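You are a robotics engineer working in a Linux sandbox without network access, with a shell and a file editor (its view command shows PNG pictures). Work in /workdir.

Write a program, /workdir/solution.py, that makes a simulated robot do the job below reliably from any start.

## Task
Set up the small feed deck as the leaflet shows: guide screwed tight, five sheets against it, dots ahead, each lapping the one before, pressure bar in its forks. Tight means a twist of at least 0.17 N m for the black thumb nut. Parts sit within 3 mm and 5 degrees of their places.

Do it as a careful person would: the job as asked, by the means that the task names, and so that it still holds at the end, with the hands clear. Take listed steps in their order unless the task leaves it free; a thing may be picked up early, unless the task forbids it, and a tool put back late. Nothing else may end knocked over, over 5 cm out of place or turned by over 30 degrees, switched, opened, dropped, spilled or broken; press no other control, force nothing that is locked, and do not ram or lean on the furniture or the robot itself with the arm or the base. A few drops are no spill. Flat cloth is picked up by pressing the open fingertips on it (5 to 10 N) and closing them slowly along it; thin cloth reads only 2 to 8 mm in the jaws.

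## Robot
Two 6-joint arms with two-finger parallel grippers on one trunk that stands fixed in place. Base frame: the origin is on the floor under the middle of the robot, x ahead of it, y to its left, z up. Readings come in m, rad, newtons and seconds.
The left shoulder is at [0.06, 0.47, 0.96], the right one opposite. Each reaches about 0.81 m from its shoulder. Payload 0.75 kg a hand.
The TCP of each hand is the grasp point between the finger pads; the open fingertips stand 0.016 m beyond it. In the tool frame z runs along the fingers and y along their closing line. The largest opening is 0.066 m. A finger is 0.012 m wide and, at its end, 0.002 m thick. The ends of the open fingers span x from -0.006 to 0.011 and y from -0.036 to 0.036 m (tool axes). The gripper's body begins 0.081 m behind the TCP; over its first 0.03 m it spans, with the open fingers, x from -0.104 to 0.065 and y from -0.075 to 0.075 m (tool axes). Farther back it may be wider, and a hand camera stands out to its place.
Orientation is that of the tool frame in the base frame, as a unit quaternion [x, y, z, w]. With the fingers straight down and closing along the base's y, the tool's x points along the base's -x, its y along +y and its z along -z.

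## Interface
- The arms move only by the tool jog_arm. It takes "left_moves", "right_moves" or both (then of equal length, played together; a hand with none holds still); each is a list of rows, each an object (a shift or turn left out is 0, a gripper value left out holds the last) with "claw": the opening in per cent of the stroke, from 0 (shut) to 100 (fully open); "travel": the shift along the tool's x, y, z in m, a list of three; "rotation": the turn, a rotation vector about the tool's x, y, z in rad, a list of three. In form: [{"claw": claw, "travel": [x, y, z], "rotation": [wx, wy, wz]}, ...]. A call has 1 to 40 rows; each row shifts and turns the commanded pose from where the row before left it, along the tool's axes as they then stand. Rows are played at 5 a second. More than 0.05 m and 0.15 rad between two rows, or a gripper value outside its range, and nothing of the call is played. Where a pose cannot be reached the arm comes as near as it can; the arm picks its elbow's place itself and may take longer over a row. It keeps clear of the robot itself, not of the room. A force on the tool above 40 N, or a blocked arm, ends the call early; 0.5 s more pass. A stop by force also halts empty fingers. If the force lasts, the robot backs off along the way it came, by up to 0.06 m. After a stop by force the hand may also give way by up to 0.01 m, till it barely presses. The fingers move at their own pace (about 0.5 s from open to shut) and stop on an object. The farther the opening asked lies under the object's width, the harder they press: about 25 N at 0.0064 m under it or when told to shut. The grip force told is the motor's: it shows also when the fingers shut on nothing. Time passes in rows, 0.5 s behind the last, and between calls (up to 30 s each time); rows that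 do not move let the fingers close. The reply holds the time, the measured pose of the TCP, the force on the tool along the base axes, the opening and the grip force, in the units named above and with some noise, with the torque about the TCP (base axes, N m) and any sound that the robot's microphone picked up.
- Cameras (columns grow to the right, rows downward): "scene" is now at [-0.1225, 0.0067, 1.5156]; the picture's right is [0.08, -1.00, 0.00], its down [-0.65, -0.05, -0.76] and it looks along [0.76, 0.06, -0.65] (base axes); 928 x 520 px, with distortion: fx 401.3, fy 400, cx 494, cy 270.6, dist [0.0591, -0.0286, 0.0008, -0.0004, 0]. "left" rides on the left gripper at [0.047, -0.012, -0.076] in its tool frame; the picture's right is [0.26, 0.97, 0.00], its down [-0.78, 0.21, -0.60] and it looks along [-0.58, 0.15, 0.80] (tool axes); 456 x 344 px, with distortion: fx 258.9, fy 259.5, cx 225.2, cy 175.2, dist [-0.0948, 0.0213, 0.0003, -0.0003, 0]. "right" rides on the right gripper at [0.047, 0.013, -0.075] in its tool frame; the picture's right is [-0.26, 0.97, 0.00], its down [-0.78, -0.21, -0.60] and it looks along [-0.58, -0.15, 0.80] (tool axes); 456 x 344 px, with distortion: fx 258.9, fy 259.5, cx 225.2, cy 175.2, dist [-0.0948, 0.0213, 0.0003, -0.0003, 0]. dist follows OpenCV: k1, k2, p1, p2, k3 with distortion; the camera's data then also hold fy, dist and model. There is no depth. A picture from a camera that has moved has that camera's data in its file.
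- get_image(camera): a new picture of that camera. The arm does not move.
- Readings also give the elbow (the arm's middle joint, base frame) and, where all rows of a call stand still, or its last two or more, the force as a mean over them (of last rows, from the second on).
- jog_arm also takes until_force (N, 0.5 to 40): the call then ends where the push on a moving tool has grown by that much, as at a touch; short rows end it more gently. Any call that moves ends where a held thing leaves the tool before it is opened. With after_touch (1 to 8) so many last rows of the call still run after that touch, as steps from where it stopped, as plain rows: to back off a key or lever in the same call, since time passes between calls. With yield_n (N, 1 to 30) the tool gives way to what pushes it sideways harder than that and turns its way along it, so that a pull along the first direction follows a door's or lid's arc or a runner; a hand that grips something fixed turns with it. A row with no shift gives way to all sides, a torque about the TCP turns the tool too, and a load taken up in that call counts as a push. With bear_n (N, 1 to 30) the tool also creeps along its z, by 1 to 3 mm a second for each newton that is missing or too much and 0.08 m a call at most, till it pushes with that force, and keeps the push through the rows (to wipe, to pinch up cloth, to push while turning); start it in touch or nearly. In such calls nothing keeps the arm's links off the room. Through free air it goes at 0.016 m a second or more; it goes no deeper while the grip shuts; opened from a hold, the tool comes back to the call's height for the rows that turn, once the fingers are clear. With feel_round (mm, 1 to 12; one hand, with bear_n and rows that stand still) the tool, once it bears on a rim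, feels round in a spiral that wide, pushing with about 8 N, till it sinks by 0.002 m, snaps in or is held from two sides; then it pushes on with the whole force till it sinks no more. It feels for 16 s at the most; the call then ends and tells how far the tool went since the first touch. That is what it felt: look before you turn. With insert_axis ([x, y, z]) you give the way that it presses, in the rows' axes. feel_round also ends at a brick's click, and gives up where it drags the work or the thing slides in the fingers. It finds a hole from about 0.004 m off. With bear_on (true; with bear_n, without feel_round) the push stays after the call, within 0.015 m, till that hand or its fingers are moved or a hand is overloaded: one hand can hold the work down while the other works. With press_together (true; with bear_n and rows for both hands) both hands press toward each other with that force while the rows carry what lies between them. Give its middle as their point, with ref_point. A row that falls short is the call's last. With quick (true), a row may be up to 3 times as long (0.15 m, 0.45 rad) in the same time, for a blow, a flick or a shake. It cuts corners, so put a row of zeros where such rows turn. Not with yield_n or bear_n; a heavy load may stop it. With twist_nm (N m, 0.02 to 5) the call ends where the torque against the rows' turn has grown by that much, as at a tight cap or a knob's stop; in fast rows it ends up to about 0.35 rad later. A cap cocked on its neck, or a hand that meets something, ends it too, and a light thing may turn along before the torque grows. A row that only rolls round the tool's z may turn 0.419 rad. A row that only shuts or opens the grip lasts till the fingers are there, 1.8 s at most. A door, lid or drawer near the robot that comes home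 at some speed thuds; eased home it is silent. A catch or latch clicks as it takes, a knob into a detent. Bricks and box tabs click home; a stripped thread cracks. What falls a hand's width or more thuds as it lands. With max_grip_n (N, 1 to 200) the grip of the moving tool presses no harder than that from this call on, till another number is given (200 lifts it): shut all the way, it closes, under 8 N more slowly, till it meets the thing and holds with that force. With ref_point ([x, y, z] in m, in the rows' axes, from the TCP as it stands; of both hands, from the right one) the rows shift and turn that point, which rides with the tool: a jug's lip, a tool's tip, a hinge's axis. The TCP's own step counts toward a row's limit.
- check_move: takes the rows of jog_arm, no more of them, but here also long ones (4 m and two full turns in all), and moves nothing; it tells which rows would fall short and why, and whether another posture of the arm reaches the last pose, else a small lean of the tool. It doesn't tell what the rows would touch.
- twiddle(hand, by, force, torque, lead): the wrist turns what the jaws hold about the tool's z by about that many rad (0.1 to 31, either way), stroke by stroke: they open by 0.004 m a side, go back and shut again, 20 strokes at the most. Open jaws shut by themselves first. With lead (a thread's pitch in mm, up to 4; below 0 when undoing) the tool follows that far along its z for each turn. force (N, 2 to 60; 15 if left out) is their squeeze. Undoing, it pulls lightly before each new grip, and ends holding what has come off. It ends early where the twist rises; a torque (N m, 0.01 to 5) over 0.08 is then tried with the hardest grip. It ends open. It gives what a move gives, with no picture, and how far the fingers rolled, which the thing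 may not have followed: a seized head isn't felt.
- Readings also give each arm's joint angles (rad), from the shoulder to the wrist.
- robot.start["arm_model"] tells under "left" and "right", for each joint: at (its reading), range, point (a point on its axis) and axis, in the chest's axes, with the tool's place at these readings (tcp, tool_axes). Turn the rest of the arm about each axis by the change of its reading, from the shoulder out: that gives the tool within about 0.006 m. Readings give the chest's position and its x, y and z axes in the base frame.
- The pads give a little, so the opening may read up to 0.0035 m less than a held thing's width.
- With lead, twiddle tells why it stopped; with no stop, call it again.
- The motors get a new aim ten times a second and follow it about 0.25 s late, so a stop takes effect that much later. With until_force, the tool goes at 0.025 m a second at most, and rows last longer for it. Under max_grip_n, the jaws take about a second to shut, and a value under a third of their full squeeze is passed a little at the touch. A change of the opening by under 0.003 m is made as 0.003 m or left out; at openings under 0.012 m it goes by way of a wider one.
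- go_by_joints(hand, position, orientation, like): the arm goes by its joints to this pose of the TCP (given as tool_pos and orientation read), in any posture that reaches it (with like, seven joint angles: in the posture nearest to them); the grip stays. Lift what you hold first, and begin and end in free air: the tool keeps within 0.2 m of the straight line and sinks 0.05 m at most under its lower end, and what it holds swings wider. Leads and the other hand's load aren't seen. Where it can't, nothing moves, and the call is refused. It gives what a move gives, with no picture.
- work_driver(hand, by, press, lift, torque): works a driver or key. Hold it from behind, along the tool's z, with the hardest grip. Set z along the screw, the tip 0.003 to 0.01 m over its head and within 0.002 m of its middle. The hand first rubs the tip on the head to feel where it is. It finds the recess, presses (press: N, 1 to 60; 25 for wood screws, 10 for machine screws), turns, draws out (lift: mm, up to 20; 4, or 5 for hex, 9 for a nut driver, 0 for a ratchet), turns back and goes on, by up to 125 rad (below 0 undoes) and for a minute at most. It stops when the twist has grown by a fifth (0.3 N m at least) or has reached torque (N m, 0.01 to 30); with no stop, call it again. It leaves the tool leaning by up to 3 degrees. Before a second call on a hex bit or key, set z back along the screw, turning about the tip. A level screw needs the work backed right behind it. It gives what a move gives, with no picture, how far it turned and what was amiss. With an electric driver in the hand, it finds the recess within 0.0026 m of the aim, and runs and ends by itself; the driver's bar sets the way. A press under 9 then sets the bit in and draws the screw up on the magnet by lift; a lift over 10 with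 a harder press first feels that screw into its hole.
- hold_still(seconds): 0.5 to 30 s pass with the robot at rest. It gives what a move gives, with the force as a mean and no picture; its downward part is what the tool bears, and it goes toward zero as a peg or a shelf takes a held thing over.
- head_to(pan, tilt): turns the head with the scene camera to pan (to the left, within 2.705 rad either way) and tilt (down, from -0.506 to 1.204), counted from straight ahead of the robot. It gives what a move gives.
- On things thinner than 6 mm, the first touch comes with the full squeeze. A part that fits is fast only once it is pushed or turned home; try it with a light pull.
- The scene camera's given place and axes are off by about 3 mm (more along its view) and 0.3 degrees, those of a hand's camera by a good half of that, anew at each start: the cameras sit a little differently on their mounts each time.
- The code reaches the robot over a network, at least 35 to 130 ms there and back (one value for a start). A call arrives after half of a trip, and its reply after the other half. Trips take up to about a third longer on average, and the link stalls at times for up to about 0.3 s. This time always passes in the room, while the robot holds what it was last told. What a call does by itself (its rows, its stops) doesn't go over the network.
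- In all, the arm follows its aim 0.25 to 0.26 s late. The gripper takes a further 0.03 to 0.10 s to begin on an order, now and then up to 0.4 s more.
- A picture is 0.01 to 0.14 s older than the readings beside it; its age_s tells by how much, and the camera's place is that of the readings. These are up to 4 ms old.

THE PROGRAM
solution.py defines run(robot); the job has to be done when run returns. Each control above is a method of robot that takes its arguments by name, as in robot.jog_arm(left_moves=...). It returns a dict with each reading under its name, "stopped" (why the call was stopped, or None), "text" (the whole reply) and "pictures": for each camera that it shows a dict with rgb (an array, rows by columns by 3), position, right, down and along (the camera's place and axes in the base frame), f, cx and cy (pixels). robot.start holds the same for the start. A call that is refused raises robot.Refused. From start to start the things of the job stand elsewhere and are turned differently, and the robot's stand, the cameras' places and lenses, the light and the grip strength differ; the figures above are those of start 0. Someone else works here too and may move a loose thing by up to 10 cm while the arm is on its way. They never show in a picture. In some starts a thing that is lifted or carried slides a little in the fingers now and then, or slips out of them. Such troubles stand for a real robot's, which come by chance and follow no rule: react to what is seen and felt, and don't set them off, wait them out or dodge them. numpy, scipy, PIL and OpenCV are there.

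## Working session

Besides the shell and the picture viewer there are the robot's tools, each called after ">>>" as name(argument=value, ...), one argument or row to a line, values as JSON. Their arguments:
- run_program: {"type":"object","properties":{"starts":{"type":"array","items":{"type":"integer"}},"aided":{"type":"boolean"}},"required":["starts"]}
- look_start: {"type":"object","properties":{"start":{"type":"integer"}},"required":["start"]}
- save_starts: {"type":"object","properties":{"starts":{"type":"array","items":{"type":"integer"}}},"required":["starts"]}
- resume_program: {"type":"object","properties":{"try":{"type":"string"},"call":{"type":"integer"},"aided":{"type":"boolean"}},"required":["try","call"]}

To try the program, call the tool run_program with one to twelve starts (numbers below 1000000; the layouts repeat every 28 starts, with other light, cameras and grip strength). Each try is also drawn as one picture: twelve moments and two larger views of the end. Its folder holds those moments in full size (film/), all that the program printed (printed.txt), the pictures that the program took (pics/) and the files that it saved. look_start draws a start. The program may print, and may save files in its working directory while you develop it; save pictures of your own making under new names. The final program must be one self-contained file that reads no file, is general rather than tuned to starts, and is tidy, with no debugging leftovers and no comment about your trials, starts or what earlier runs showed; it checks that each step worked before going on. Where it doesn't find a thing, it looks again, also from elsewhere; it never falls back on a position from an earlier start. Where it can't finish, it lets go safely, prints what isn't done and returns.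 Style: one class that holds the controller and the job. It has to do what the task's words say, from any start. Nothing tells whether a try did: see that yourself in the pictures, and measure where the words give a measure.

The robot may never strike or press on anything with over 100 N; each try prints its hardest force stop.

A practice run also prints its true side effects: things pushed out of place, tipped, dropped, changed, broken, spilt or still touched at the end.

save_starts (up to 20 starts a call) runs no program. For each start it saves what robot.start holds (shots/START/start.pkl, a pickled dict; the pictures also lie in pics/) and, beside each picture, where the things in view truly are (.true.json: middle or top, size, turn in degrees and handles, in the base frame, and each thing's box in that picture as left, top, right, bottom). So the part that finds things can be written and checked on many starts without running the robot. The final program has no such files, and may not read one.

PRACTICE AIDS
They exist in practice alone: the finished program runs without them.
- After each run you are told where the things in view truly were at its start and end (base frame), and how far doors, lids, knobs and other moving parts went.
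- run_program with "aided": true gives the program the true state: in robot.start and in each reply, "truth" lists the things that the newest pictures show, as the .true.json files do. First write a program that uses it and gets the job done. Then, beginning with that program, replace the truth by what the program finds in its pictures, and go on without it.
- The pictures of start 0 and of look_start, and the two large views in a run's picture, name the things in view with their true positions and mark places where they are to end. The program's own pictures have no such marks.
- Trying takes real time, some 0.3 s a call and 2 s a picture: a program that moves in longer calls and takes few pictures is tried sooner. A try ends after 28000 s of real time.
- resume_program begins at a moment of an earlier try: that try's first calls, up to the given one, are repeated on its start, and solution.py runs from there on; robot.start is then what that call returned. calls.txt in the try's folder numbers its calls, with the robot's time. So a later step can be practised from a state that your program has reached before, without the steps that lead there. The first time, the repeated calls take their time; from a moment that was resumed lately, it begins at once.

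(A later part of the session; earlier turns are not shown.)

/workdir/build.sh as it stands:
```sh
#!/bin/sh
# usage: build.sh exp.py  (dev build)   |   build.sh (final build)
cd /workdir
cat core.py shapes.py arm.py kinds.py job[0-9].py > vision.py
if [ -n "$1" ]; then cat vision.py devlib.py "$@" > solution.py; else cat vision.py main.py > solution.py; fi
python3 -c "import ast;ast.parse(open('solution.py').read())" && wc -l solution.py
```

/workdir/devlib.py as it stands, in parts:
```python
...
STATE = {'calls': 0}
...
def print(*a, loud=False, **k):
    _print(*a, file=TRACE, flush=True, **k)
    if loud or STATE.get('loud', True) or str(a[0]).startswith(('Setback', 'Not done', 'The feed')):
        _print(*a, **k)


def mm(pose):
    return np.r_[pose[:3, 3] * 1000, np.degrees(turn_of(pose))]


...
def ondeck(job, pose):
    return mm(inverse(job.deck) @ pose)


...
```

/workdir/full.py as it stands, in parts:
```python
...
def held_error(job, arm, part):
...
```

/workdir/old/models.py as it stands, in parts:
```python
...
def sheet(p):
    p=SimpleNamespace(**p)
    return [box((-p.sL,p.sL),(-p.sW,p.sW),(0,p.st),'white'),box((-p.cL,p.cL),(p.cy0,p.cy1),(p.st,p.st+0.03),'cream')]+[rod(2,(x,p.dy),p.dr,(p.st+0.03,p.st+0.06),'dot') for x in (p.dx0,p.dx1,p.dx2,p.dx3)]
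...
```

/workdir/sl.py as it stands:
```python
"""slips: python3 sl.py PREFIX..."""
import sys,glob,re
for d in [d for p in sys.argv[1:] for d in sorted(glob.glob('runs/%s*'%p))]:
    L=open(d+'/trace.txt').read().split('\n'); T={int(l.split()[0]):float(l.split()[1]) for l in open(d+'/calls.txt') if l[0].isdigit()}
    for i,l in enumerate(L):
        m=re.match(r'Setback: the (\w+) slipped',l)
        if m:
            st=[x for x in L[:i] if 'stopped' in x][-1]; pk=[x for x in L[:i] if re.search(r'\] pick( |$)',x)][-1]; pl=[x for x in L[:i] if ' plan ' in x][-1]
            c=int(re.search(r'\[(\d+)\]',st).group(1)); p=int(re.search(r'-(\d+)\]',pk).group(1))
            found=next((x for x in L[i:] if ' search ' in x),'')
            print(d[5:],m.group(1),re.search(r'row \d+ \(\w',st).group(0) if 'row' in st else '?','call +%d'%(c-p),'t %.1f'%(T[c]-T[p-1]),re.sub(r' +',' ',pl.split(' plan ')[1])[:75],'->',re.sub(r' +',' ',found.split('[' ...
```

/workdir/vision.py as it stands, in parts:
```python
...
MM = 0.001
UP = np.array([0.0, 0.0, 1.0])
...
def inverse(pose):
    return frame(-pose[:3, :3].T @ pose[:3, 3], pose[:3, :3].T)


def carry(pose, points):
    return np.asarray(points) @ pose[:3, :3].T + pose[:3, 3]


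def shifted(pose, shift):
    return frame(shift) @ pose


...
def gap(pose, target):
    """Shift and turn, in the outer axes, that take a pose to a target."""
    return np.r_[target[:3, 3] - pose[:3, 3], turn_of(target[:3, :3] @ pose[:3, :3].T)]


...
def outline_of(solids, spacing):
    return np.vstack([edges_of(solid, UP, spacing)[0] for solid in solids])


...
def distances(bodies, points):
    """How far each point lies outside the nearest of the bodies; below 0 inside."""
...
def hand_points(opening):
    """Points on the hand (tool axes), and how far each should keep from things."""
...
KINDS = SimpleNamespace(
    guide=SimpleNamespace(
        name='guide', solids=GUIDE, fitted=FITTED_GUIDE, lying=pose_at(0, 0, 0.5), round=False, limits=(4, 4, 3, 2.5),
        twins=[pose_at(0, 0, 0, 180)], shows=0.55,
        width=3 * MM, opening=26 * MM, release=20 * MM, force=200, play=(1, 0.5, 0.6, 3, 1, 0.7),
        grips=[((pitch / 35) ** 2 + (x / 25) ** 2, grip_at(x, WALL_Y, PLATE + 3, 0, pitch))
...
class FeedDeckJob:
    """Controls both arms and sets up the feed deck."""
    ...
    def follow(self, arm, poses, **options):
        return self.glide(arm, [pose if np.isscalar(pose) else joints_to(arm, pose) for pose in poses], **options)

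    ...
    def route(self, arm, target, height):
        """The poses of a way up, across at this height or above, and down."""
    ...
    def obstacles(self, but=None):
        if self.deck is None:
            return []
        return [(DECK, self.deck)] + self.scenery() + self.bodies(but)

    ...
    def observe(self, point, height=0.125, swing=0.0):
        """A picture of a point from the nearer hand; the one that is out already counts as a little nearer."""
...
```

```bash
cd /workdir; grep "checkpoint" runs/050_start113/trace.txt | tail -6; cat > e25.py <<'E'

_travel = FeedDeckJob.travel


def travel(self, arm, target):
    if not arm.held:
        return _travel(self, arm, target)
    back = arm.tool
    for k in range(7):
        _travel(self, arm, back if k % 2 else target)
        e = held_error(self, arm, arm.held)
        print('leg', k, STATE['calls'], e.round(1), 'w %.1f' % (1000 * arm.width), 'grip', mm(arm.grip).round(1), loud=True)


FeedDeckJob.travel = travel
RESUME = ('/workdir/runs/050_start113/ck_8.pkl', 8)
UPTO = 11
verdict = lambda job: None
E
./build.sh full.py e25.py
```

```text
== checkpoint 8 at call 355, t 788
== checkpoint 9 at call 408, t 898
== checkpoint 10 at call 436, t 938
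== checkpoint 11 at call 463, t 972
== checkpoint 12 at call 496, t 1023
== checkpoint 13 at call 508, t 1042
2080 solution.py
```

>>> resume_program(
  try="runs/050_start113",
  call=355,
  aided=true,
)

```text
start 113: the program ran to its end; ended at 1208 s after 223 calls; force stops 0; side effects: none; picture: runs/053_start113/film.png
truly, at the start (base frame, m): small feed deck middle [0.491, 0.003, 0.774], turned -89.0 degrees; aluminium guide middle [0.491, -0.192, 0.746], turned -89.0 degrees; small tag sheet middle [0.422, 0.191, 0.746], turned 3.0 degrees; small tag sheet middle [0.419, 0.275, 0.746], turned 0.0 degrees; small tag sheet middle [0.417, 0.359, 0.746], turned 2.0 degrees; small tag sheet middle [0.6, 0.254, 0.746], turned -1.0 degrees; small tag sheet middle [0.598, 0.338, 0.746], turned 2.0 degrees; pressure bar middle [0.525, -0.345, 0.758], turned 1.0 degrees; black thumb nut middle [0.565, -0.288, 0.743], turned 30.0 degrees; black thumb nut middle [0.633, -0.185, 0.743], turned -28.0 degrees; feed deck board middle [0.596, 0.005, 0.742], turned -89.0 degrees
truly, at the end (base frame, m): small feed deck middle [0.491, 0.003, 0.774], turned -89.0 degrees; aluminium guide middle [0.491, 0.082, 0.782], turned -88.0 degrees; small tag sheet middle [0.502, -0.026, 0.78], turned -88.0 degrees; small tag sheet middle [0.456, -0.027, 0.78], turned -88.0 degrees; small tag sheet middle [0.411, -0.029, 0.78], turned -88.0 degrees; small tag sheet middle [0.591, -0.024, 0.778], turned -89.0 degrees; small tag sheet middle [0.547, -0.026, 0.78], turned -88.0 degrees; pressure bar middle [0.525, -0.345, 0.758], turned 1.0 degrees; black thumb nut middle [0.411, 0.091, 0.782], turned 61.0 degrees; black thumb nut middle [0.536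, 0.094, 0.782], turned -107.0 degrees; folded red t-shirt middle [0.481, -0.525, 0.761], turned -89.0 degrees; folded red t-shirt middle [0.48, -0.533, 0.74], turned -91.0 degrees
-0.3   34.5]
leg 3 393 [ -0.1  -0.6  -1.4   5.    4.6 -85.  -84.9] w 53.3 grip [  10.7    0.3   18.4 -176.4   -0.3   34.5]
leg 4 394 [  0.   -0.3  -1.2   8.    8.  -88.  -88.3] w 53.3 grip [  10.7    0.3   18.4 -176.4   -0.3   34.5]
leg 5 395 [  0.3  -0.9  -1.4   5.    4.6 -85.  -84.8] w 53.3 grip [  10.7    0.3   18.4 -176.4   -0.3   34.5]
leg 6 396 [ -0.1  -0.9  -1.2   8.    7.7 -89.  -89.1] w 53.3 grip [  10.7    0.3   18.4 -176.4   -0.3   34.5]
leg 0 430 [ -2.8   0.3  -0.1   8.    8.1 -89.  -88.4] w 53.6 grip [ -0.1  -2.   17.9   0.6 157.8   0.1]
leg 1 431 [ 0.4 -2.1  0.2  0.   0.1  0.   0.3] w 53.6 grip [ -0.1  -2.   17.9   0.6 157.8   0.1]
Setback: the sheet slipped out of the fingers.
Setback: the sheet slipped out of the fingers.
leg 0 475 [ -0.7  -0.7  -0.6   8.    8.2 -87.  -88.2] w 53.6 grip [-13.7  -0.6  13.7  -1.2 158.4  -0.4]
leg 1 476 [ -1.1  -0.1  -0.8   1.    0.7 -63.  -63.9] w 53.6 grip [-13.7  -0.6  13.7  -1.2 158.4  -0.4]
leg 2 477 [ -1.2  -0.   -0.8   7.    7.8 -88.  -88.9] w 53.6 grip [-13.7  -0.6  13.7  -1.2 158.4  -0.4]
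leg 3 478 [ -0.7  -0.2  -0.1   1.    0.8 -63.  -63.8] w 53.6 grip [-13.7  -0.6  13.7  -1.2 158.4  -0.4]
leg 4 479 [ -0.7  -0.4  -1.6   8.    7.9 -88.  -88.8] w 53.6 grip [-13.7  -0.6  13.7  -1.2 158.4  -0.4]
leg 5 480 [ -1.   -0.4  -1.7   2.    0.9 -63.  -63.8] w 53.6 grip [-13.7  -0.6  13.7  -1.2 158.4  -0.4]
leg 6 481 [ -1.1  -0.3  -2.    7.    7.7 -88.  -88.9] w 53.6 grip [-13.7  -0.6  13.7  -1.2 158.4  -0.4]
leg 0 516 [ -1.   -1.2  -2.6   8.    7.7 -89.  -88.6] w 53.6 grip [ -1.7  -0.8  14.2   0.3 167.8  -0.3]
leg 1 517 [ 1.1 -0.3 -3.1  0.   0.8  3.   2.8] w 53.6 grip [ -1.7  -0.8  14.2   0.3 167.8  -0.3]
Setback: the sheet slipped out of the fingers.
leg 0 545 [ -2.5  -1.5  -2.3   9.    8.5 -88.  -88.4] w 53.6 grip [  0.3  -1.7  11.5 179.8   0.3   0.6]
leg 1 546 [ -2.3  -0.4  -1.2   6.    5.9 -86.  -86.3] w 53.6 grip [  0.3  -1.7  11.5 179.8   0.3   0.6]
leg 2 547 [ -2.6  -1.1  -1.7   8.    8.2 -88.  -88.9] w 53.6 grip [  0.3  -1.7  11.5 179.8   0.3   0.6]
leg 3 548 [ -2.8  -0.8  -0.8   6.    6.1 -86.  -86.3] w 53.6 grip [  0.3  -1.7  11.5 179.8   0.3   0.6]
leg 4 549 [ -2.5  -0.8  -1.8   8.    8.4 -88.  -88.5] w 53.6 grip [  0.3  -1.7  11.5 179.8   0.3   0.6]
leg 5 550 [ -1.9  -1.   -1.8   7.    6.3 -85.  -85.9] w 53.6 grip [  0.3  -1.7  11.5 179.8   0.3   0.6]
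leg 6 551 [ -1.7  -0.4  -1.5   8.    8.4 -88.  -88.9] w 53.6 grip [  0.3  -1.7  11.5 179.8   0.3   0.6]
done [10] 
calls 578 pictures 55 cpu 130 t 1208
```

```bash
cd /workdir; grep -n "held 3[6-9]\|stopped\|^leg\|Setback\|held 43\|held 44\|held 51" runs/053_start113/trace.txt | sed 's/  */ /g' | cut -c1-125 | head -60; python3 sl.py 053 | cut -c1-190
```

```text
19: held 364 sheet err [-0.7 3.3 -0.3 0. 0.3 3. 2.6] w 53.6 z 34
22: [365] jog_arm stopped: stopped in row 20 (left hand): the held thing left the tool; the commanded pose is now the measure
23: held 365 sheet err [ 0.4 14.2 -18.6 5. 7.6 -85. -88.8] w 24.5 z 69
25:Setback: the sheet slipped out of the fingers.
100: held 389 sheet err [ 0.2 -0.4 -1. 5. 4.7 -85. -84.8] w 53.3 z 70
103: held 390 sheet err [ 0.4 -0.6 -1.2 9. 8.2 -88. -88.1] w 53.3 z 79
106:leg 0 390 [ 0.4 -0.6 -1.2 9. 8.2 -88. -88.1] w 53.3 grip [ 10.7 0.3 18.4 -176.4 -0.3 34.5]
107: held 391 sheet err [ 0.4 -0.5 -1.4 5. 4.7 -85. -84.6] w 53.3 z 74
110:leg 1 391 [ 0.4 -0.5 -1.4 5. 4.7 -85. -84.6] w 53.3 grip [ 10.7 0.3 18.4 -176.4 -0.3 34.5]
111: held 392 sheet err [ 0.4 -1.2 -1. 8. 8. -89. -88.7] w 53.3 z 77
114:leg 2 392 [ 0.4 -1.2 -1. 8. 8. -89. -88.7] w 53.3 grip [ 10.7 0.3 18.4 -176.4 -0.3 34.5]
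115: held 393 sheet err [ -0.1 -0.6 -1.4 5. 4.6 -85. -84.9] w 53.3 z 68
118:leg 3 393 [ -0.1 -0.6 -1.4 5. 4.6 -85. -84.9] w 53.3 grip [ 10.7 0.3 18.4 -176.4 -0.3 34.5]
119: held 394 sheet err [ 0. -0.3 -1.2 8. 8. -88. -88.3] w 53.3 z 76
122:leg 4 394 [ 0. -0.3 -1.2 8. 8. -88. -88.3] w 53.3 grip [ 10.7 0.3 18.4 -176.4 -0.3 34.5]
123: held 395 sheet err [ 0.3 -0.9 -1.4 5. 4.6 -85. -84.8] w 53.3 z 69
126:leg 5 395 [ 0.3 -0.9 -1.4 5. 4.6 -85. -84.8] w 53.3 grip [ 10.7 0.3 18.4 -176.4 -0.3 34.5]
127: held 396 sheet err [ -0.1 -0.9 -1.2 8. 7.7 -89. -89.1] w 53.3 z 75
130:leg 6 396 [ -0.1 -0.9 -1.2 8. 7.7 -89. -89.1] w 53.3 grip [ 10.7 0.3 18.4 -176.4 -0.3 34.5]
135: held 398 sheet err [ -0.5 -1.1 0. 9. 8.8 -88. -88.2] w 53.3 z 67
138: held 399 sheet err [ -0.4 -0.8 -0.6 9. 8.9 -89. -88.5] w 53.3 z 62
235: held 430 sheet err [ -2.8 0.3 -0.1 8. 8.1 -89. -88.4] w 53.6 z 70
238:leg 0 430 [ -2.8 0.3 -0.1 8. 8.1 -89. -88.4] w 53.6 grip [ -0.1 -2. 17.9 0.6 157.8 0.1]
239: held 431 sheet err [ 0.4 -2.1 0.2 0. 0.1 0. 0.3] w 53.6 z 36
242:leg 1 431 [ 0.4 -2.1 0.2 0. 0.1 0. 0.3] w 53.6 grip [ -0.1 -2. 17.9 0.6 157.8 0.1]
243: [432] jog_arm stopped: stopped in row 17 (left hand): the held thing left the tool; the commanded pose is now the measur
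244: held 432 sheet err [ -3.9 59.6 -31.1 6. 7.9 -65. -76.8] w 23.8 z 88
246:Setback: the sheet slipped out of the fingers.
320: [453] jog_arm stopped: stopped in row 1 (left hand): the held thing left the tool; the commanded pose is now the measure
323:Setback: the sheet slipped out of the fingers.
386:leg 0 475 [ -0.7 -0.7 -0.6 8. 8.2 -87. -88.2] w 53.6 grip [-13.7 -0.6 13.7 -1.2 158.4 -0.4]
390:leg 1 476 [ -1.1 -0.1 -0.8 1. 0.7 -63. -63.9] w 53.6 grip [-13.7 -0.6 13.7 -1.2 158.4 -0.4]
394:leg 2 477 [ -1.2 -0. -0.8 7. 7.8 -88. -88.9] w 53.6 grip [-13.7 -0.6 13.7 -1.2 158.4 -0.4]
398:leg 3 478 [ -0.7 -0.2 -0.1 1. 0.8 -63. -63.8] w 53.6 grip [-13.7 -0.6 13.7 -1.2 158.4 -0.4]
402:leg 4 479 [ -0.7 -0.4 -1.6 8. 7.9 -88. -88.8] w 53.6 grip [-13.7 -0.6 13.7 -1.2 158.4 -0.4]
406:leg 5 480 [ -1. -0.4 -1.7 2. 0.9 -63. -63.8] w 53.6 grip [-13.7 -0.6 13.7 -1.2 158.4 -0.4]
410:leg 6 481 [ -1.1 -0.3 -2. 7. 7.7 -88. -88.9] w 53.6 grip [-13.7 -0.6 13.7 -1.2 158.4 -0.4]
522: held 515 sheet err [ 1. -1.2 -0.4 0. 0.4 2. 2.1] w 53.6 z 35
525: held 516 sheet err [ -1. -1.2 -2.6 8. 7.7 -89. -88.6] w 53.6 z 69
528:leg 0 516 [ -1. -1.2 -2.6 8. 7.7 -89. -88.6] w 53.6 grip [ -1.7 -0.8 14.2 0.3 167.8 -0.3]
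529: held 517 sheet err [ 1.1 -0.3 -3.1 0. 0.8 3. 2.8] w 53.6 z 38
532:leg 1 517 [ 1.1 -0.3 -3.1 0. 0.8 3. 2.8] w 53.6 grip [ -1.7 -0.8 14.2 0.3 167.8 -0.3]
533: [518] jog_arm stopped: stopped in row 19 (left hand): the held thing left the tool; the commanded pose is now the measur
534: held 518 sheet err [ -1. 1.4 -19.3 7. 7.7 -86. -89.3] w 36.0 z 70
536:Setback: the sheet slipped out of the fingers.
612:leg 0 545 [ -2.5 -1.5 -2.3 9. 8.5 -88. -88.4] w 53.6 grip [ 0.3 -1.7 11.5 179.8 0.3 0.6]
616:leg 1 546 [ -2.3 -0.4 -1.2 6. 5.9 -86. -86.3] w 53.6 grip [ 0.3 -1.7 11.5 179.8 0.3 0.6]
620:leg 2 547 [ -2.6 -1.1 -1.7 8. 8.2 -88. -88.9] w 53.6 grip [ 0.3 -1.7 11.5 179.8 0.3 0.6]
624:leg 3 548 [ -2.8 -0.8 -0.8 6. 6.1 -86. -86.3] w 53.6 grip [ 0.3 -1.7 11.5 179.8 0.3 0.6]
628:leg 4 549 [ -2.5 -0.8 -1.8 8. 8.4 -88. -88.5] w 53.6 grip [ 0.3 -1.7 11.5 179.8 0.3 0.6]
632:leg 5 550 [ -1.9 -1. -1.8 7. 6.3 -85. -85.9] w 53.6 grip [ 0.3 -1.7 11.5 179.8 0.3 0.6]
636:leg 6 551 [ -1.7 -0.4 -1.5 8. 8.4 -88. -88.9] w 53.6 grip [ 0.3 -1.7 11.5 179.8 0.3 0.6]
053_start113 sheet row 20 (l call +1 t 7.6 left cost 1.1 staged False grip [ -3.6 0. 15.84 0. 148. 0. ] end [ 9.9 -29. ->  0.4 0.7 -1.2 5. 5.3 -85. -84.6]
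053_start113 sheet row 17 (l call +3 t 16.0 left cost 0.7 staged False grip [ -1.89 0. 15.71 0. 158. 0. ] end [-35.1 -2 ->  -0.6 0.1 0. 6. 4.7 -65. -65.2]
053_start113 sheet row 1 (l call +1 t 2.0 left cost 0.7 staged False grip [ -1.89 0. 15.71 0. 158. 0. ] end [-35.1 -2 ->  -1.4 0.8 1.9 1. 3.9 -64. -64.1]
053_start113 sheet row 19 (l call +3 t 16.2 left cost 0.5 staged False grip [ -0.12 0. 15.02 0. 168. 0. ] end [-80.1 -2 ->  -1. -0.3 0.2 7. 7.6 -86. -86.4]
```

```bash
cd /workdir; grep "checkpoint [6-9]\| plan " runs/050_start117/trace.txt | tail -10 | sed 's/  */ /g' | cut -c1-120; cat > e25.py <<'E'

_travel = FeedDeckJob.travel


def travel(self, arm, target):
    if not arm.held or np.linalg.norm(gap(arm.tool, target)[:2]) < 0.15:
        return _travel(self, arm, target)
    back, out = arm.tool, []
    try:
        for k in range(11):
            _travel(self, arm, back if k % 2 else target)
            e = held_error(self, arm, arm.held)
            out.append('%.0f/%.0f' % (ondeck(self, arm.held.pose)[2], e[3] - e[4]))
    finally:
        print('legs', *out, loud=True)


FeedDeckJob.travel = travel
RESUME = ('/workdir/runs/050_start117/ck_8.pkl', 8)
UPTO = 11
verdict = lambda job: None
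E
./build.sh full.py e25.py
```

```text
== checkpoint 6 at call 273, t 674
 [273-273] plan left cost 5.6 staged False grip [-49.9 0. 15.54 0. 140. 0. ] end [ 99.37 -29.8 52.64 11.77 -11.77 -89.44
== checkpoint 7 at call 305, t 717
 [305-305] plan left cost 2.6 staged False grip [-14.9 0. 15.54 0. 140. 0. ] end [ 54.45 -29.8 49.36 10.45 -10.45 -89.56
== checkpoint 8 at call 329, t 751
 [329-329] plan left cost 1.5 staged False grip [-13.6 0. 15.84 0. 148. 0. ] end [ 9.9 -29.8 47.03 6.53 -6.53 -89.83]
== checkpoint 9 at call 365, t 793
 [365-365] plan left cost 0.9 staged False grip [-11.89 0. 15.71 0. 158. 0. ] end [-35.1 -29.8 47.03 6.53 -6.53 -89.83]
 [391-391] plan left cost 0.9 staged False grip [-10.12 0. 15.02 0. 168. 0. ] end [-80.1 -29.8 47.03 6.53 -6.53 -89.83]
 [423-423] plan right cost 1.0 staged False grip [ 30.3 0. 7.75 -0. -160. -0. ] end [107.3 -0. 66. 18.82 -18.82 -88.56]
2083 solution.py
```

>>> resume_program(
  try="runs/050_start117",
  call=329,
  aided=true,
)

```text
start 117: the program ran to its end; ended at 1002 s after 111 calls; force stops 0; side effects: none; picture: runs/054_start117/film.png
truly, at the start (base frame, m): small feed deck middle [0.477, -0.043, 0.774], turned -90.0 degrees; aluminium guide middle [0.473, -0.238, 0.746], turned -90.0 degrees; small tag sheet middle [0.411, 0.147, 0.746], turned 2.0 degrees; small tag sheet middle [0.411, 0.231, 0.746], turned -1.0 degrees; small tag sheet middle [0.41, 0.315, 0.746], turned 1.0 degrees; small tag sheet middle [0.591, 0.206, 0.746], turned -2.0 degrees; small tag sheet middle [0.59, 0.29, 0.746], turned 1.0 degrees; pressure bar middle [0.504, -0.392, 0.758], turned 0.0 degrees; black thumb nut middle [0.559, -0.307, 0.743], turned -106.0 degrees; black thumb nut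 middle [0.342, -0.327, 0.743], turned -124.0 degrees; feed deck board middle [0.582, -0.042, 0.742], turned -90.0 degrees; feed deck leaflet middle [0.758, -0.041, 0.869], turned -90.0 degrees
truly, at the end (base frame, m): small feed deck middle [0.477, -0.043, 0.774], turned -90.0 degrees; aluminium guide middle [0.478, 0.036, 0.782], turned -89.0 degrees; small tag sheet middle [0.487, -0.072, 0.78], turned -90.0 degrees; small tag sheet middle [0.442, -0.073, 0.78], turned -90.0 degrees; small tag sheet middle [0.397, -0.073, 0.78], turned -89.0 degrees; small tag sheet middle [0.576, -0.071, 0.778], turned -90.0 degrees; small tag sheet middle [0.532, -0.073, 0.78], turned -90.0 degrees; pressure bar middle [0.504, -0.392, 0.758], turned 0.0 degrees; black thumb nut middle [0.523, 0.047, 0.782], turned -64.0 degrees; black thumb nut middle [0.398, 0.047, 0.782], turned -85.0 degrees; folded red t-shirt middle [0.481, -0.575, 0.761], turned -89.0 degrees; folded red t-shirt middle [0.48, -0.583, 0.74], turned -91.0 degrees
legs 73/-0 34/1 70/-1 36/-0 74/1 33/3 67/3 36/5 72/3 35/8 72/3
legs 69/0 36/-0 71/2 34/5 72/2 33/5 70/2 34/5 68/2 36/5 69/3
legs 70/-0 37/1 69/0 37/-0 67/1 39/2 69/2 37/5 69/3 37/6 68/3
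done [10] 
calls 440 pictures 18 cpu 22 t 1002
```

```bash
cd /workdir; cat > e25.py <<'E'

_travel = FeedDeckJob.travel


def travel(self, arm, target):
    if not arm.held or np.linalg.norm(gap(arm.tool, target)[:2]) < 0.15:
        return _travel(self, arm, target)
    back, out = shifted(arm.tool, 0.1 * UP), []
    try:
        for k in range(7):
            _travel(self, arm, back if k % 2 else shifted(target, 0.06 * UP))
            e = held_error(self, arm, arm.held)
            out.append('%.0f/%.0f' % (ondeck(self, arm.held.pose)[2], e[3] - e[4]))
        _travel(self, arm, target)
    finally:
        print('legs', *out, loud=True)


FeedDeckJob.travel = travel
RESUME = ('/workdir/runs/050_start113/ck_8.pkl', 8)
UPTO = 11
verdict = lambda job: None
E
./build.sh full.py e25.py
```

```text
2084 solution.py
```

>>> resume_program(
  try="runs/050_start113",
  call=355,
  aided=true,
)

```text
start 113: the program ran to its end; ended at 1040 s after 131 calls; force stops 0; side effects: none; picture: runs/055_start113/film.png
truly, at the start (base frame, m): small feed deck middle [0.491, 0.003, 0.774], turned -89.0 degrees; aluminium guide middle [0.491, -0.192, 0.746], turned -89.0 degrees; small tag sheet middle [0.422, 0.191, 0.746], turned 3.0 degrees; small tag sheet middle [0.419, 0.275, 0.746], turned 0.0 degrees; small tag sheet middle [0.417, 0.359, 0.746], turned 2.0 degrees; small tag sheet middle [0.6, 0.254, 0.746], turned -1.0 degrees; small tag sheet middle [0.598, 0.338, 0.746], turned 2.0 degrees; pressure bar middle [0.525, -0.345, 0.758], turned 1.0 degrees; black thumb nut middle [0.565, -0.288, 0.743], turned 30.0 degrees; black thumb nut middle [0.633, -0.185, 0.743], turned -28.0 degrees; feed deck board middle [0.596, 0.005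, 0.742], turned -89.0 degrees
truly, at the end (base frame, m): small feed deck middle [0.491, 0.003, 0.774], turned -89.0 degrees; aluminium guide middle [0.491, 0.082, 0.782], turned -88.0 degrees; small tag sheet middle [0.501, -0.026, 0.78], turned -89.0 degrees; small tag sheet middle [0.456, -0.027, 0.78], turned -88.0 degrees; small tag sheet middle [0.412, -0.029, 0.78], turned -88.0 degrees; small tag sheet middle [0.591, -0.024, 0.778], turned -89.0 degrees; small tag sheet middle [0.547, -0.026, 0.78], turned -88.0 degrees; pressure bar middle [0.525, -0.345, 0.758], turned 1.0 degrees; black thumb nut middle [0.411, 0.091, 0.782], turned 61.0 degrees; black thumb nut middle [0.536, 0.094, 0.782], turned -107.0 degrees; folded red t-shirt middle [0.481, -0.525, 0.761], turned -89.0 degrees; folded red t-shirt middle [0.48, -0.533, 0.74], turned -91.0 degrees
legs 133/0 137/-0 134/-0 136/-0 135/0 137/-0 134/0
legs 133/0 137/0 134/-0 139/0 133/0 138/-0
Setback: the sheet slipped out of the fingers.
legs 136/0 137/0 134/-0 137/0 136/0 137/0 137/0
legs 132/-1 139/-0 134/0 137/0 135/0 142/0 133/-0
done [10] 
calls 486 pictures 28 cpu 37 t 1040
```

```bash
cd /workdir; python3 sl.py 055 | cut -c1-190; grep -B3 -A1 "stopped" runs/055_start113/trace.txt | sed 's/  */ /g' | cut -c1-150; grep "search" runs/055_start113/trace.txt | cut -c1-150; grep "held 3[3-5]" runs/054_start117/trace.txt | sed 's/  */ /g' | head -16
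```

```text
055_start113 sheet row 7 (l call +7 t 28.5 left cost 0.7 staged False grip [ -1.89 0. 15.71 0. 158. 0. ] end [-35.1 -2 ->  0.9 -0.4 -3.4 0. 0.4 -19. -18.7]
 held 402 sheet err [ 0.1 -0.2 -3.1 1. 1. 0. -0. ] w 53.6 z 138
 steer 402 want [-257,-708,1190,-514,-414,1624] miss [-1,-6,0,-2,-8,7] lead [0,-19,-12,-3,-5,6] way [-1,-1,1,-1,-1,1] reach 362
 [401-402] travel 
 [403] jog_arm stopped: stopped in row 7 (left hand): the held thing left the tool; the commanded pose is now the measured one
 held 403 sheet err [ -3.5 47.8 -128.7 0. 5.4 -19. -31.1] w 34.6 z 137
  [409-413] search None sheet [-58.19 218.05  12.08  -0.15   0.4  -20.18] err [  0.9  -0.4  -3.4   0.    0.4 -19.  -18.7]
 held 338 sheet err [ 0.4 1.6 -0.3 0. 0.5 2. 2.2] w 53.6 z 33
 held 339 sheet err [ 0.3 0.4 -1.1 8. 8.4 -90. -89.5] w 53.6 z 73
 held 340 sheet err [ 0.9 1.4 -0.7 1. 0.3 2. 2.7] w 53.6 z 34
 held 341 sheet err [ -0.2 -0.1 -0.5 7. 7.7 -90. -89.6] w 53.6 z 70
 held 342 sheet err [ 0.7 2.1 -1. 0. 0.1 3. 2.7] w 53.6 z 36
 held 343 sheet err [ 0.8 0.2 -3.3 9. 8.2 -89. -89.5] w 53.6 z 74
 held 344 sheet err [ 0.5 1.5 -3.6 3. 0.4 3. 3. ] w 53.6 z 33
 held 345 sheet err [ 0.3 0.5 -5.1 10. 7.5 -89. -89.6] w 53.6 z 67
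 held 346 sheet err [-0.3 1.9 -4.9 6. 0.7 2. 2.8] w 53.6 z 36
 held 347 sheet err [ 1.2 1. -5.8 11. 8.1 -88. -89.2] w 53.6 z 72
 held 348 sheet err [-0.4 1.5 -6.1 8. 0.4 2. 2.3] w 53.6 z 35
 held 349 sheet err [ 1. 0.9 -5.3 11. 8.1 -89. -89.7] w 53.6 z 72
 held 351 sheet err [ 0. -1. -0.3 8. 7.9 -90. -89.5] w 53.6 z 71
 held 352 sheet err [ 0.5 -1.1 -0.5 9. 8.7 -89. -89.1] w 53.6 z 68
 held 353 sheet err [ 0.1 -0.7 -0.1 9. 8.8 -89. -88.8] w 53.6 z 61
 held 354 sheet err [ -0. -0.7 -0.8 9. 8.7 -89. -89. ] w 53.6 z 60
```

```bash
cd /workdir; grep "steer 3\(39\|4[0-9]\|5[0-2]\)" runs/054_start117/trace.txt | sed 's/  */ /g' | cut -c1-150; sed -n '339,346p' runs/054_start117/calls.txt; ls runs/054_start117/film | head -20
```

```text
 steer 339 want [-144,479,-1135,1271,278,-2702] miss [-2,-2,20,-5,-7,-10] lead [-1,-18,-8,-5,2,-4] way [-1,1,1,1,-1,-1] reach 581
 steer 340 want [147,-477,1114,-1266,-271,2712] miss [-1,-1,0,-12,-3,21] lead [0,-17,-12,-2,3,4] way [-1,1,1,-1,-1,1] reach 398
 steer 341 want [-144,481,-1134,1283,281,-2723] miss [1,4,14,0,2,-4] lead [0,-16,-12,3,5,0] way [-1,1,1,1,-1,-1] reach 581
 steer 342 want [144,-484,1120,-1271,-280,2707] miss [-3,-5,0,-2,1,8] lead [0,-19,-12,3,4,3] way [-1,1,1,-1,-1,1] reach 398
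 steer 343 want [-142,485,-1135,1273,277,-2711] miss [2,-3,20,0,-9,-6] lead [0,-15,-12,5,2,-3] way [-1,1,1,1,-1,-1] reach 581
 steer 344 want [142,-476,1114,-1271,-269,2709] miss [-5,2,-6,8,0,2] lead [-2,-12,-17,5,5,2] way [-1,1,1,-1,-1,1] reach 399
 steer 345 want [-140,478,-1129,1263,279,-2704] miss [0,9,12,-6,12,-1] lead [-2,-12,-12,-2,5,1] way [-1,1,1,1,-1,-1] reach 581
 steer 346 want [145,-488,1122,-1265,-290,2703] miss [-4,-6,-2,5,-7,6] lead [-2,-19,-12,3,-4,1] way [-1,1,1,-1,-1,1] reach 398
 steer 347 want [-140,485,-1133,1266,286,-2709] miss [-3,2,18,-1,-10,-5] lead [-2,-15,-11,-1,-3,-4] way [-1,1,1,1,-1,-1] reach 581
 steer 348 want [147,-481,1116,-1270,-269,2708] miss [-1,-4,0,-3,-8,7] lead [0,-16,-14,0,0,1] way [-1,1,1,-1,-1,1] reach 399
 steer 349 want [-143,484,-1135,1274,287,-2709] miss [1,0,20,4,-9,-11] lead [0,-13,-14,2,2,-5] way [-1,1,1,1,-1,-1] reach 581
 steer 351 want [-29,-64,147,212,-140,-196] miss [-2,17,-11,-6,10,0] lead [-1,-13,-18,-1,4,4] way [-1,-1,1,1,-1,-1] reach 566
 steer 352 want [5,7,7,14,-31,-11] miss [-1,-7,13,9,-10,-10] lead [1,-27,-9,3,-4,3] way [1,1,1,1,-1,-1] reach 565
339 768.8 s jog_arm
340 773.5 s jog_arm
341 778.4 s jog_arm
342 783.1 s jog_arm
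343 787.9 s jog_arm
344 792.7 s jog_arm
345 797.4 s jog_arm
346 802.3 s jog_arm
00_0s.png
01_53s.png
02_98s.png
03_125s.png
04_167s.png
05_218s.png
06_311s.png
07_387s.png
08_485s.png
09_622s.png
10_863s.png
11_1002s.png
```

```bash
cd /workdir; cat > e25.py <<'E'

_travel = FeedDeckJob.travel


def cross2(self, arm, target, margin, split):
    points = np.vstack([hand_points(arm.width)[0], carry(inverse(arm.grip), outline_of(arm.held.solids, 15 * MM))])
    for height in np.arange(0.06, 0.16, 0.006):
        up, across, down = self.route(arm, target, height)
        if all(distances(self.obstacles(arm.held), carry(pose, points)).min() > margin for pose in across):
            break
    if split:
        self.follow(arm, up + across)
        self.follow(arm, down)
    else:
        self.follow(arm, up + across + down)


def travel(self, arm, target):
    if not arm.held or np.linalg.norm(gap(arm.tool, target)[:2]) < 0.15:
        return _travel(self, arm, target)
    back, out = arm.tool, []
    try:
        for margin, split in ((0.03, True), (0.03, False), (0.016, True)):
            out.append('| %s %s' % (margin, split))
            for k in range(6):
                cross2(self, arm, target, margin, split)
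                cross2(self, arm, back, 0.03, True)
                e = held_error(self, arm, arm.held)
                out.append('%.1f/%.0f' % (e[2], e[3] - e[4]))
        cross2(self, arm, target, 0.03, True)
    finally:
        print('legs', *out, loud=True)


FeedDeckJob.travel = travel
RESUME = ('/workdir/runs/050_start117/ck_8.pkl', 8)
UPTO = 10
verdict = lambda job: None
E
./build.sh full.py e25.py
```

```text
2100 solution.py
```

>>> resume_program(
  try="runs/050_start117",
  call=329,
  aided=true,
)

```text
start 117: the program ran to its end; ended at 1544 s after 138 calls; force stops 0; side effects: none; picture: runs/056_start117/film.png
truly, at the start (base frame, m): small feed deck middle [0.477, -0.043, 0.774], turned -90.0 degrees; aluminium guide middle [0.473, -0.238, 0.746], turned -90.0 degrees; small tag sheet middle [0.411, 0.147, 0.746], turned 2.0 degrees; small tag sheet middle [0.411, 0.231, 0.746], turned -1.0 degrees; small tag sheet middle [0.41, 0.315, 0.746], turned 1.0 degrees; small tag sheet middle [0.591, 0.206, 0.746], turned -2.0 degrees; small tag sheet middle [0.59, 0.29, 0.746], turned 1.0 degrees; pressure bar middle [0.504, -0.392, 0.758], turned 0.0 degrees; black thumb nut middle [0.559, -0.307, 0.743], turned -106.0 degrees; black thumb nut middle [0.342, -0.327, 0.743], turned -124.0 degrees; feed deck board middle [0.582, -0.042, 0.742], turned -90.0 degrees; feed deck leaflet middle [0.758, -0.041, 0.869], turned -90.0 degrees
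truly, at the end (base frame, m): small feed deck middle [0.477, -0.043, 0.774], turned -90.0 degrees; aluminium guide middle [0.478, 0.036, 0.782], turned -89.0 degrees; small tag sheet middle [0.441, 0.109, 0.755], turned 0.0 degrees; small tag sheet middle [0.41, 0.231, 0.746], turned -1.0 degrees; small tag sheet middle [0.41, 0.315, 0.746], turned 1.0 degrees; small tag sheet middle [0.576, -0.071, 0.778], turned -90.0 degrees; small tag sheet middle [0.532, -0.073, 0.78], turned -90.0 degrees; pressure bar middle [0.504, -0.392, 0.758], turned 0.0 degrees; black thumb nut middle [0.523, 0.047, 0.782], turned -64.0 degrees; black thumb nut middle [0.398, 0.047, 0.782], turned -85.0 degrees; folded red t-shirt middle [0.481, -0.575, 0.761], turned -89.0 degrees; folded red t-shirt middle [0.48, -0.583, 0.74], turned -91.0 degrees
legs | 0.03 True -0.4/1 -3.4/3 -6.2/8 -5.8/7 -7.2/11 -7.1/11 | 0.03 False -8.2/13 -8.0/12 -7.9/12 -8.4/14
Setback: the sheet slipped out of the fingers.
Setback: the sheet was not found.
Setback: no hand can take the sheet to its place.
Setback: no hand can take the sheet to its place.
Setback: no hand can take the sheet to its place.
Setback: no hand can take the sheet to its place.
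Setback: no hand can take the sheet to its place.
Setback: no hand can take the sheet to its place.
done [] 
calls 467 pictures 40 cpu 685 t 1544
```

```bash
cd /workdir
cat > e25.py <<'E'

_travel = FeedDeckJob.travel
FORCES = [14, 25, 11]
KINDS.sheet.force = FORCES[0]


def travel(self, arm, target):
    if not arm.held or np.linalg.norm(gap(arm.tool, target)[:2]) < 0.15:
        return _travel(self, arm, target)
    back, out = arm.tool, []
    try:
        for k in range(8):
            _travel(self, arm, target)
            _travel(self, arm, back)
            e = held_error(self, arm, arm.held)
            out.append('%.1f/%.0f' % (e[2], e[3] - e[4]))
        _travel(self, arm, target)
    finally:
        print('legs', KINDS.sheet.force, self.robot.last['left_gripper_force'], 1000 * arm.width, *out, loud=True)
        FORCES.append(FORCES.pop(0))
        KINDS.sheet.force = FORCES[0]


FeedDeckJob.travel = travel
RESUME = ('/workdir/runs/050_start117/ck_8.pkl', 8)
UPTO = 11
ATTEMPTS = 2
verdict = lambda job: None
E
./build.sh full.py e25.py
```

```text
2090 solution.py
```

>>> resume_program(
  try="runs/050_start117",
  call=329,
  aided=true,
)

```text
start 117: the program ran to its end; ended at 893 s after 52 calls; force stops 0; side effects: none; picture: runs/057_start117/film.png
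truly, at the start (base frame, m): small feed deck middle [0.477, -0.043, 0.774], turned -90.0 degrees; aluminium guide middle [0.473, -0.238, 0.746], turned -90.0 degrees; small tag sheet middle [0.411, 0.147, 0.746], turned 2.0 degrees; small tag sheet middle [0.411, 0.231, 0.746], turned -1.0 degrees; small tag sheet middle [0.41, 0.315, 0.746], turned 1.0 degrees; small tag sheet middle [0.591, 0.206, 0.746], turned -2.0 degrees; small tag sheet middle [0.59, 0.29, 0.746], turned 1.0 degrees; pressure bar middle [0.504, -0.392, 0.758], turned 0.0 degrees; black thumb nut middle [0.559, -0.307, 0.743], turned -106.0 degrees; black thumb nut middle [0.342, -0.327, 0.743], turned -124.0 degrees; feed deck board middle [0.582, -0.042, 0.742], turned -90.0 degrees; feed deck leaflet middle [0.758, -0.041, 0.869], turned -90.0 degrees
truly, at the end (base frame, m): small feed deck middle [0.477, -0.043, 0.774], turned -90.0 degrees; aluminium guide middle [0.478, 0.036, 0.782], turned -89.0 degrees; small tag sheet middle [0.473, -0.003, 0.793], turned -68.0 degrees; small tag sheet middle [0.41, 0.231, 0.746], turned -1.0 degrees; small tag sheet middle [0.41, 0.315, 0.746], turned 1.0 degrees; small tag sheet middle [0.576, -0.071, 0.778], turned -90.0 degrees; small tag sheet middle [0.532, -0.073, 0.78], turned -90.0 degrees; pressure bar middle [0.504, -0.392, 0.758], turned 0.0 degrees; black thumb nut middle [0.523, 0.047, 0.782], turned -64.0 degrees; black thumb nut middle [0.398, 0.047, 0.782], turned -85.0 degrees; folded red t-shirt middle [0.481, -0.575, 0.761], turned -89.0 degrees; folded red t-shirt middle [0.48, -0.583, 0.74], turned -91.0 degrees
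legs 14 0.1 21.6
Setback: the sheet slipped out of the fingers.
legs 25 0.1 6.4 -0.5/-0 -0.5/-0 -1.3/-0 -5.0/7 -6.8/8 -6.8/8 -6.8/7 -6.5/9
Setback: the sheet slipped out of the fingers.
done [] 
calls 381 pictures 9 cpu 21 t 893
```

```bash
cd /workdir && ls && wc -l core.py shapes.py arm.py kinds.py job1.py job2.py job3.py main.py devlib.py full.py && cat build.sh && cat full.py && cat e25.py
```

```text
a1.py
a2.py
al.py
arm.py
base.py
build.sh
cm.py
core.py
dbg.py
devlib.py
e1.py
e10.py
e11.py
e12.py
e13.py
e14.py
e15.py
e16.py
e17.py
e18.py
e19.py
e2.py
e20.py
e21.py
e22.py
e23.py
e24.py
e25.py
e3.py
e4.py
e5.py
e6.py
e7.py
e8.py
e9.py
ed.py
fs.py
full.py
g1.py
g2.py
hs.py
job1.py
job2.py
job3.py
kinds.py
lg.py
main.py
n1.py
nts.py
old
p1.py
p2.py
p3.py
p4.py
p5.py
pics
runs
sb.py
sh.py
shapes.py
shots
show.py
sl.py
solution.py
start0
sv.py
t1.py
t2.py
t3.py
t4.py
t5.py
top.py
tr.sh
truth.py
v
vision.py
zoom.py
   446 core.py
    63 shapes.py
   132 arm.py
    80 kinds.py
   377 job1.py
   383 job2.py
   285 job3.py
     4 main.py
   154 devlib.py
   142 full.py
  2066 total
#!/bin/sh
# usage: build.sh exp.py  (dev build)   |   build.sh (final build)
cd /workdir
cat core.py shapes.py arm.py kinds.py job[0-9].py > vision.py
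if [ -n "$1" ]; then cat vision.py devlib.py "$@" > solution.py; else cat vision.py main.py > solution.py; fi
python3 -c "import ast;ast.parse(open('solution.py').read())" && wc -l solution.py


RESUME = None
DROPS = {}
UPTO = 99
STATE['verbose'] = True
STATE['loud'] = False


def report(job):
    for p in job.parts:
        if not p.lost and job.deck is not None:
            print('   %s %s %s' % (p.kind.name, p.task, ondeck(job, p.pose)))


def traced(cls, names):
    def wrap(name):
        f = getattr(cls, name)

        def g(self, *a, **k):
            c0 = STATE['calls']
            try:
                r = f(self, *a, **k)
            except Exception as e:
                print('  [%d-%d] %s raised %s' % (c0, STATE['calls'], name, e))
                raise
            extra = ''
            arm = next((x for x in a if isinstance(x, SimpleNamespace) and hasattr(x, 'side')), None)
            if name == 'settle':
                extra = '%s %s' % (r, gmm(a[1], arm.tool))
            elif name in ('plan',):
                extra = 'inf' if r.cost == np.inf else '%s cost %.1f staged %s grip %s end %s' % (r.arm.name, r.cost, r.staged, mm(r.grip), ondeck(self, r.end))
            elif name == 'plan_strokes':
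                extra = 'inf' if r.cost == np.inf else '%s pitch %.0f from %.0f to %.0f' % (r.arm.name, np.degrees(np.arccos(-r.grip[2, 2])), np.degrees(r.first), np.degrees(r.last))
            elif name == 'stroke':
                p = a[1]
                last = self.robot.last
                extra = 'turns %.2f %s %s w %.1f miss %s F %s T %s' % (a[0].turns, r, [t['yaw'] for t in truth_of(self, 'nut', a[0].pose[:3, 3])[:1]], 1000 * p.arm.width, 1000 * ((p.arm.tool @ inverse(p.grip))[:3, 3] - a[0].pose[:3, 3]), last[p.arm.name + '_wrist_force'], last[p.arm.name + '_wrist_torque'])
            elif name in ('check_hold', 'lower'):
                last = self.robot.last
                extra = str(r) + ' held %s w %.1f F %s' % (ondeck(self, arm.held.pose), 1000 * arm.width, last[arm.name + '_wrist_force'])
            elif name in ('recognise', 'lies_at', 'search', 'push_sheet') and a[0].pose is not None:
                extra = '%s %s %s' % (r, a[0].kind.name, ondeck(self, a[0].pose))
                if self.robot.truth:
                    e = held_error(self, None, a[0])
                    extra += ' err %s' % (e if e is None else e.round(1))
            elif name in ('droop', 'locate_hand'):
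                extra = str(r)
            print('  [%d-%d] %s %s' % (c0, STATE['calls'], name, extra))
            return r
        setattr(cls, name, g)
    for name in names:
        wrap(name)


traced(FeedDeckJob, 'put_aside settle plan plan_strokes stroke check_hold lower recognise lies_at pick let_go search free_hands travel push_sheet'.split())


CENTRE = dict(guide=(0, 0, 10.5), nut=(0, 0, 7), sheet=(0, 0, 1.3), bar=(0, 0, 0))
_play = FeedDeckJob.play


def held_error(job, arm, part):
    c = carry(part.pose, np.array(CENTRE[part.kind.name]) * MM)
    T = truth_of(job, part.kind.name, c)
    d = [t for t in (job.robot.truth or []) if t['name'] == 'small feed deck']
    if d:
        STATE['deck_off'] = np.array(d[0]['centre']) - carry(job.deck, [0, 0, 0.038])
    if not T or np.linalg.norm(T[0]['centre'] - c) > 0.2:
        return None
    return np.r_[(T[0]['centre'] - c - STATE.get('deck_off', 0)) * 1000, T[0]['tilt'], np.degrees(np.arccos(min(part.pose[2, 2], 1))), T[0]['yaw'], np.degrees(yaw_of(part.pose))]


def play(self, arm, aims, **options):
    part = arm.held
    try:
        return _play(self, arm, aims, **options)
    finally:
        if part and self.robot.truth:
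            e = held_error(self, arm, part)
            if e is not None:
                print('         held %d %s err %s w %.1f z %.0f' % (STATE['calls'], part.kind.name, e.round(1), 1000 * arm.width, ondeck(self, part.pose)[2]))


FeedDeckJob.play = play


_steer = FeedDeckJob.steer


def steer(self, arm, path, **options):
    lead = arm.lead
    r = _steer(self, arm, path, **options)
    J = [j for j in path if not np.isscalar(j)]
    if J:
        now = joints_for(arm.side, arm.read)
        f = lambda v: str((1000 * v).round().astype(int).tolist()).replace(' ', '')
        print('         steer %d want %s miss %s lead %s way %s reach %.0f' % (STATE['calls'], f(J[-1] - r[1]), f(now - J[-1]), f(lead), f(r[2] / 1000), 1000 * np.linalg.norm(wrist_of(arm.side, arm.aim))))
    return r


FeedDeckJob.steer = steer


def verdict(job):
    job.overview()
    T = job.robot.truth
    if not T:
        return
    d = [t for t in T if t['name'] == 'small feed deck'][0]
    D = frame([d['centre'][0], d['centre'][1], 0.736], about('z', yaw_of(job.deck)))
    out = []
    for name, places in (('guide', [(2.0, 78.5, 46)]), ('nut', [(47.4, 90, 46), (-77.6, 90, 46)]), ('bar', [(107.3, 0, 66.5)]),
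                         ('sheet', [(100 - 45 * k, -30, 44 if k else 42) for k in range(5)])):
        P = [carry(inverse(D), t['centre']) * 1000 for t in T if name in t['name']]
        for place in places:
            if P:
                e = min((p - place for p in P), key=np.linalg.norm)
                out.append('%s%s' % (name[0], '.' if np.hypot(*e[:2]) < 1.5 and abs(e[2]) < 1.2 else str(e.round().astype(int).tolist()).replace(' ', '')))
            else:
                out.append(name[0] + '?')
    print(' '.join(out), loud=True)


def dev_run(robot):
    job, first = FeedDeckJob(robot) if not RESUME else restore(FeedDeckJob, robot, RESUME[0]), RESUME[1] if RESUME else 0
    STATE['job'] = job
    steps = job.steps()
    done = []
    for i, step in list(enumerate(steps))[first:UPTO]:
        print('#### step %d %s' % (i, step[0]))
        if not job.attempt(*step[1:]):
            break
        done.append(i)
        if i == 0:
            print('deck', mm(job.deck))
            report(job)
        checkpoint(job, str(i + 1))
    job.attempt(job.withdraw)
    report(job)
    print('done', done[-1:], ''.join(STATE.get('drops', [])), loud=True)
    verdict(job)

_travel = FeedDeckJob.travel
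FORCES = [14, 25, 11]
KINDS.sheet.force = FORCES[0]


def travel(self, arm, target):
    if not arm.held or np.linalg.norm(gap(arm.tool, target)[:2]) < 0.15:
        return _travel(self, arm, target)
    back, out = arm.tool, []
    try:
        for k in range(8):
            _travel(self, arm, target)
            _travel(self, arm, back)
            e = held_error(self, arm, arm.held)
            out.append('%.1f/%.0f' % (e[2], e[3] - e[4]))
        _travel(self, arm, target)
    finally:
        print('legs', KINDS.sheet.force, self.robot.last['left_gripper_force'], 1000 * arm.width, *out, loud=True)
        FORCES.append(FORCES.pop(0))
        KINDS.sheet.force = FORCES[0]


FeedDeckJob.travel = travel
RESUME = ('/workdir/runs/050_start117/ck_8.pkl', 8)
UPTO = 11
ATTEMPTS = 2
verdict = lambda job: None
```

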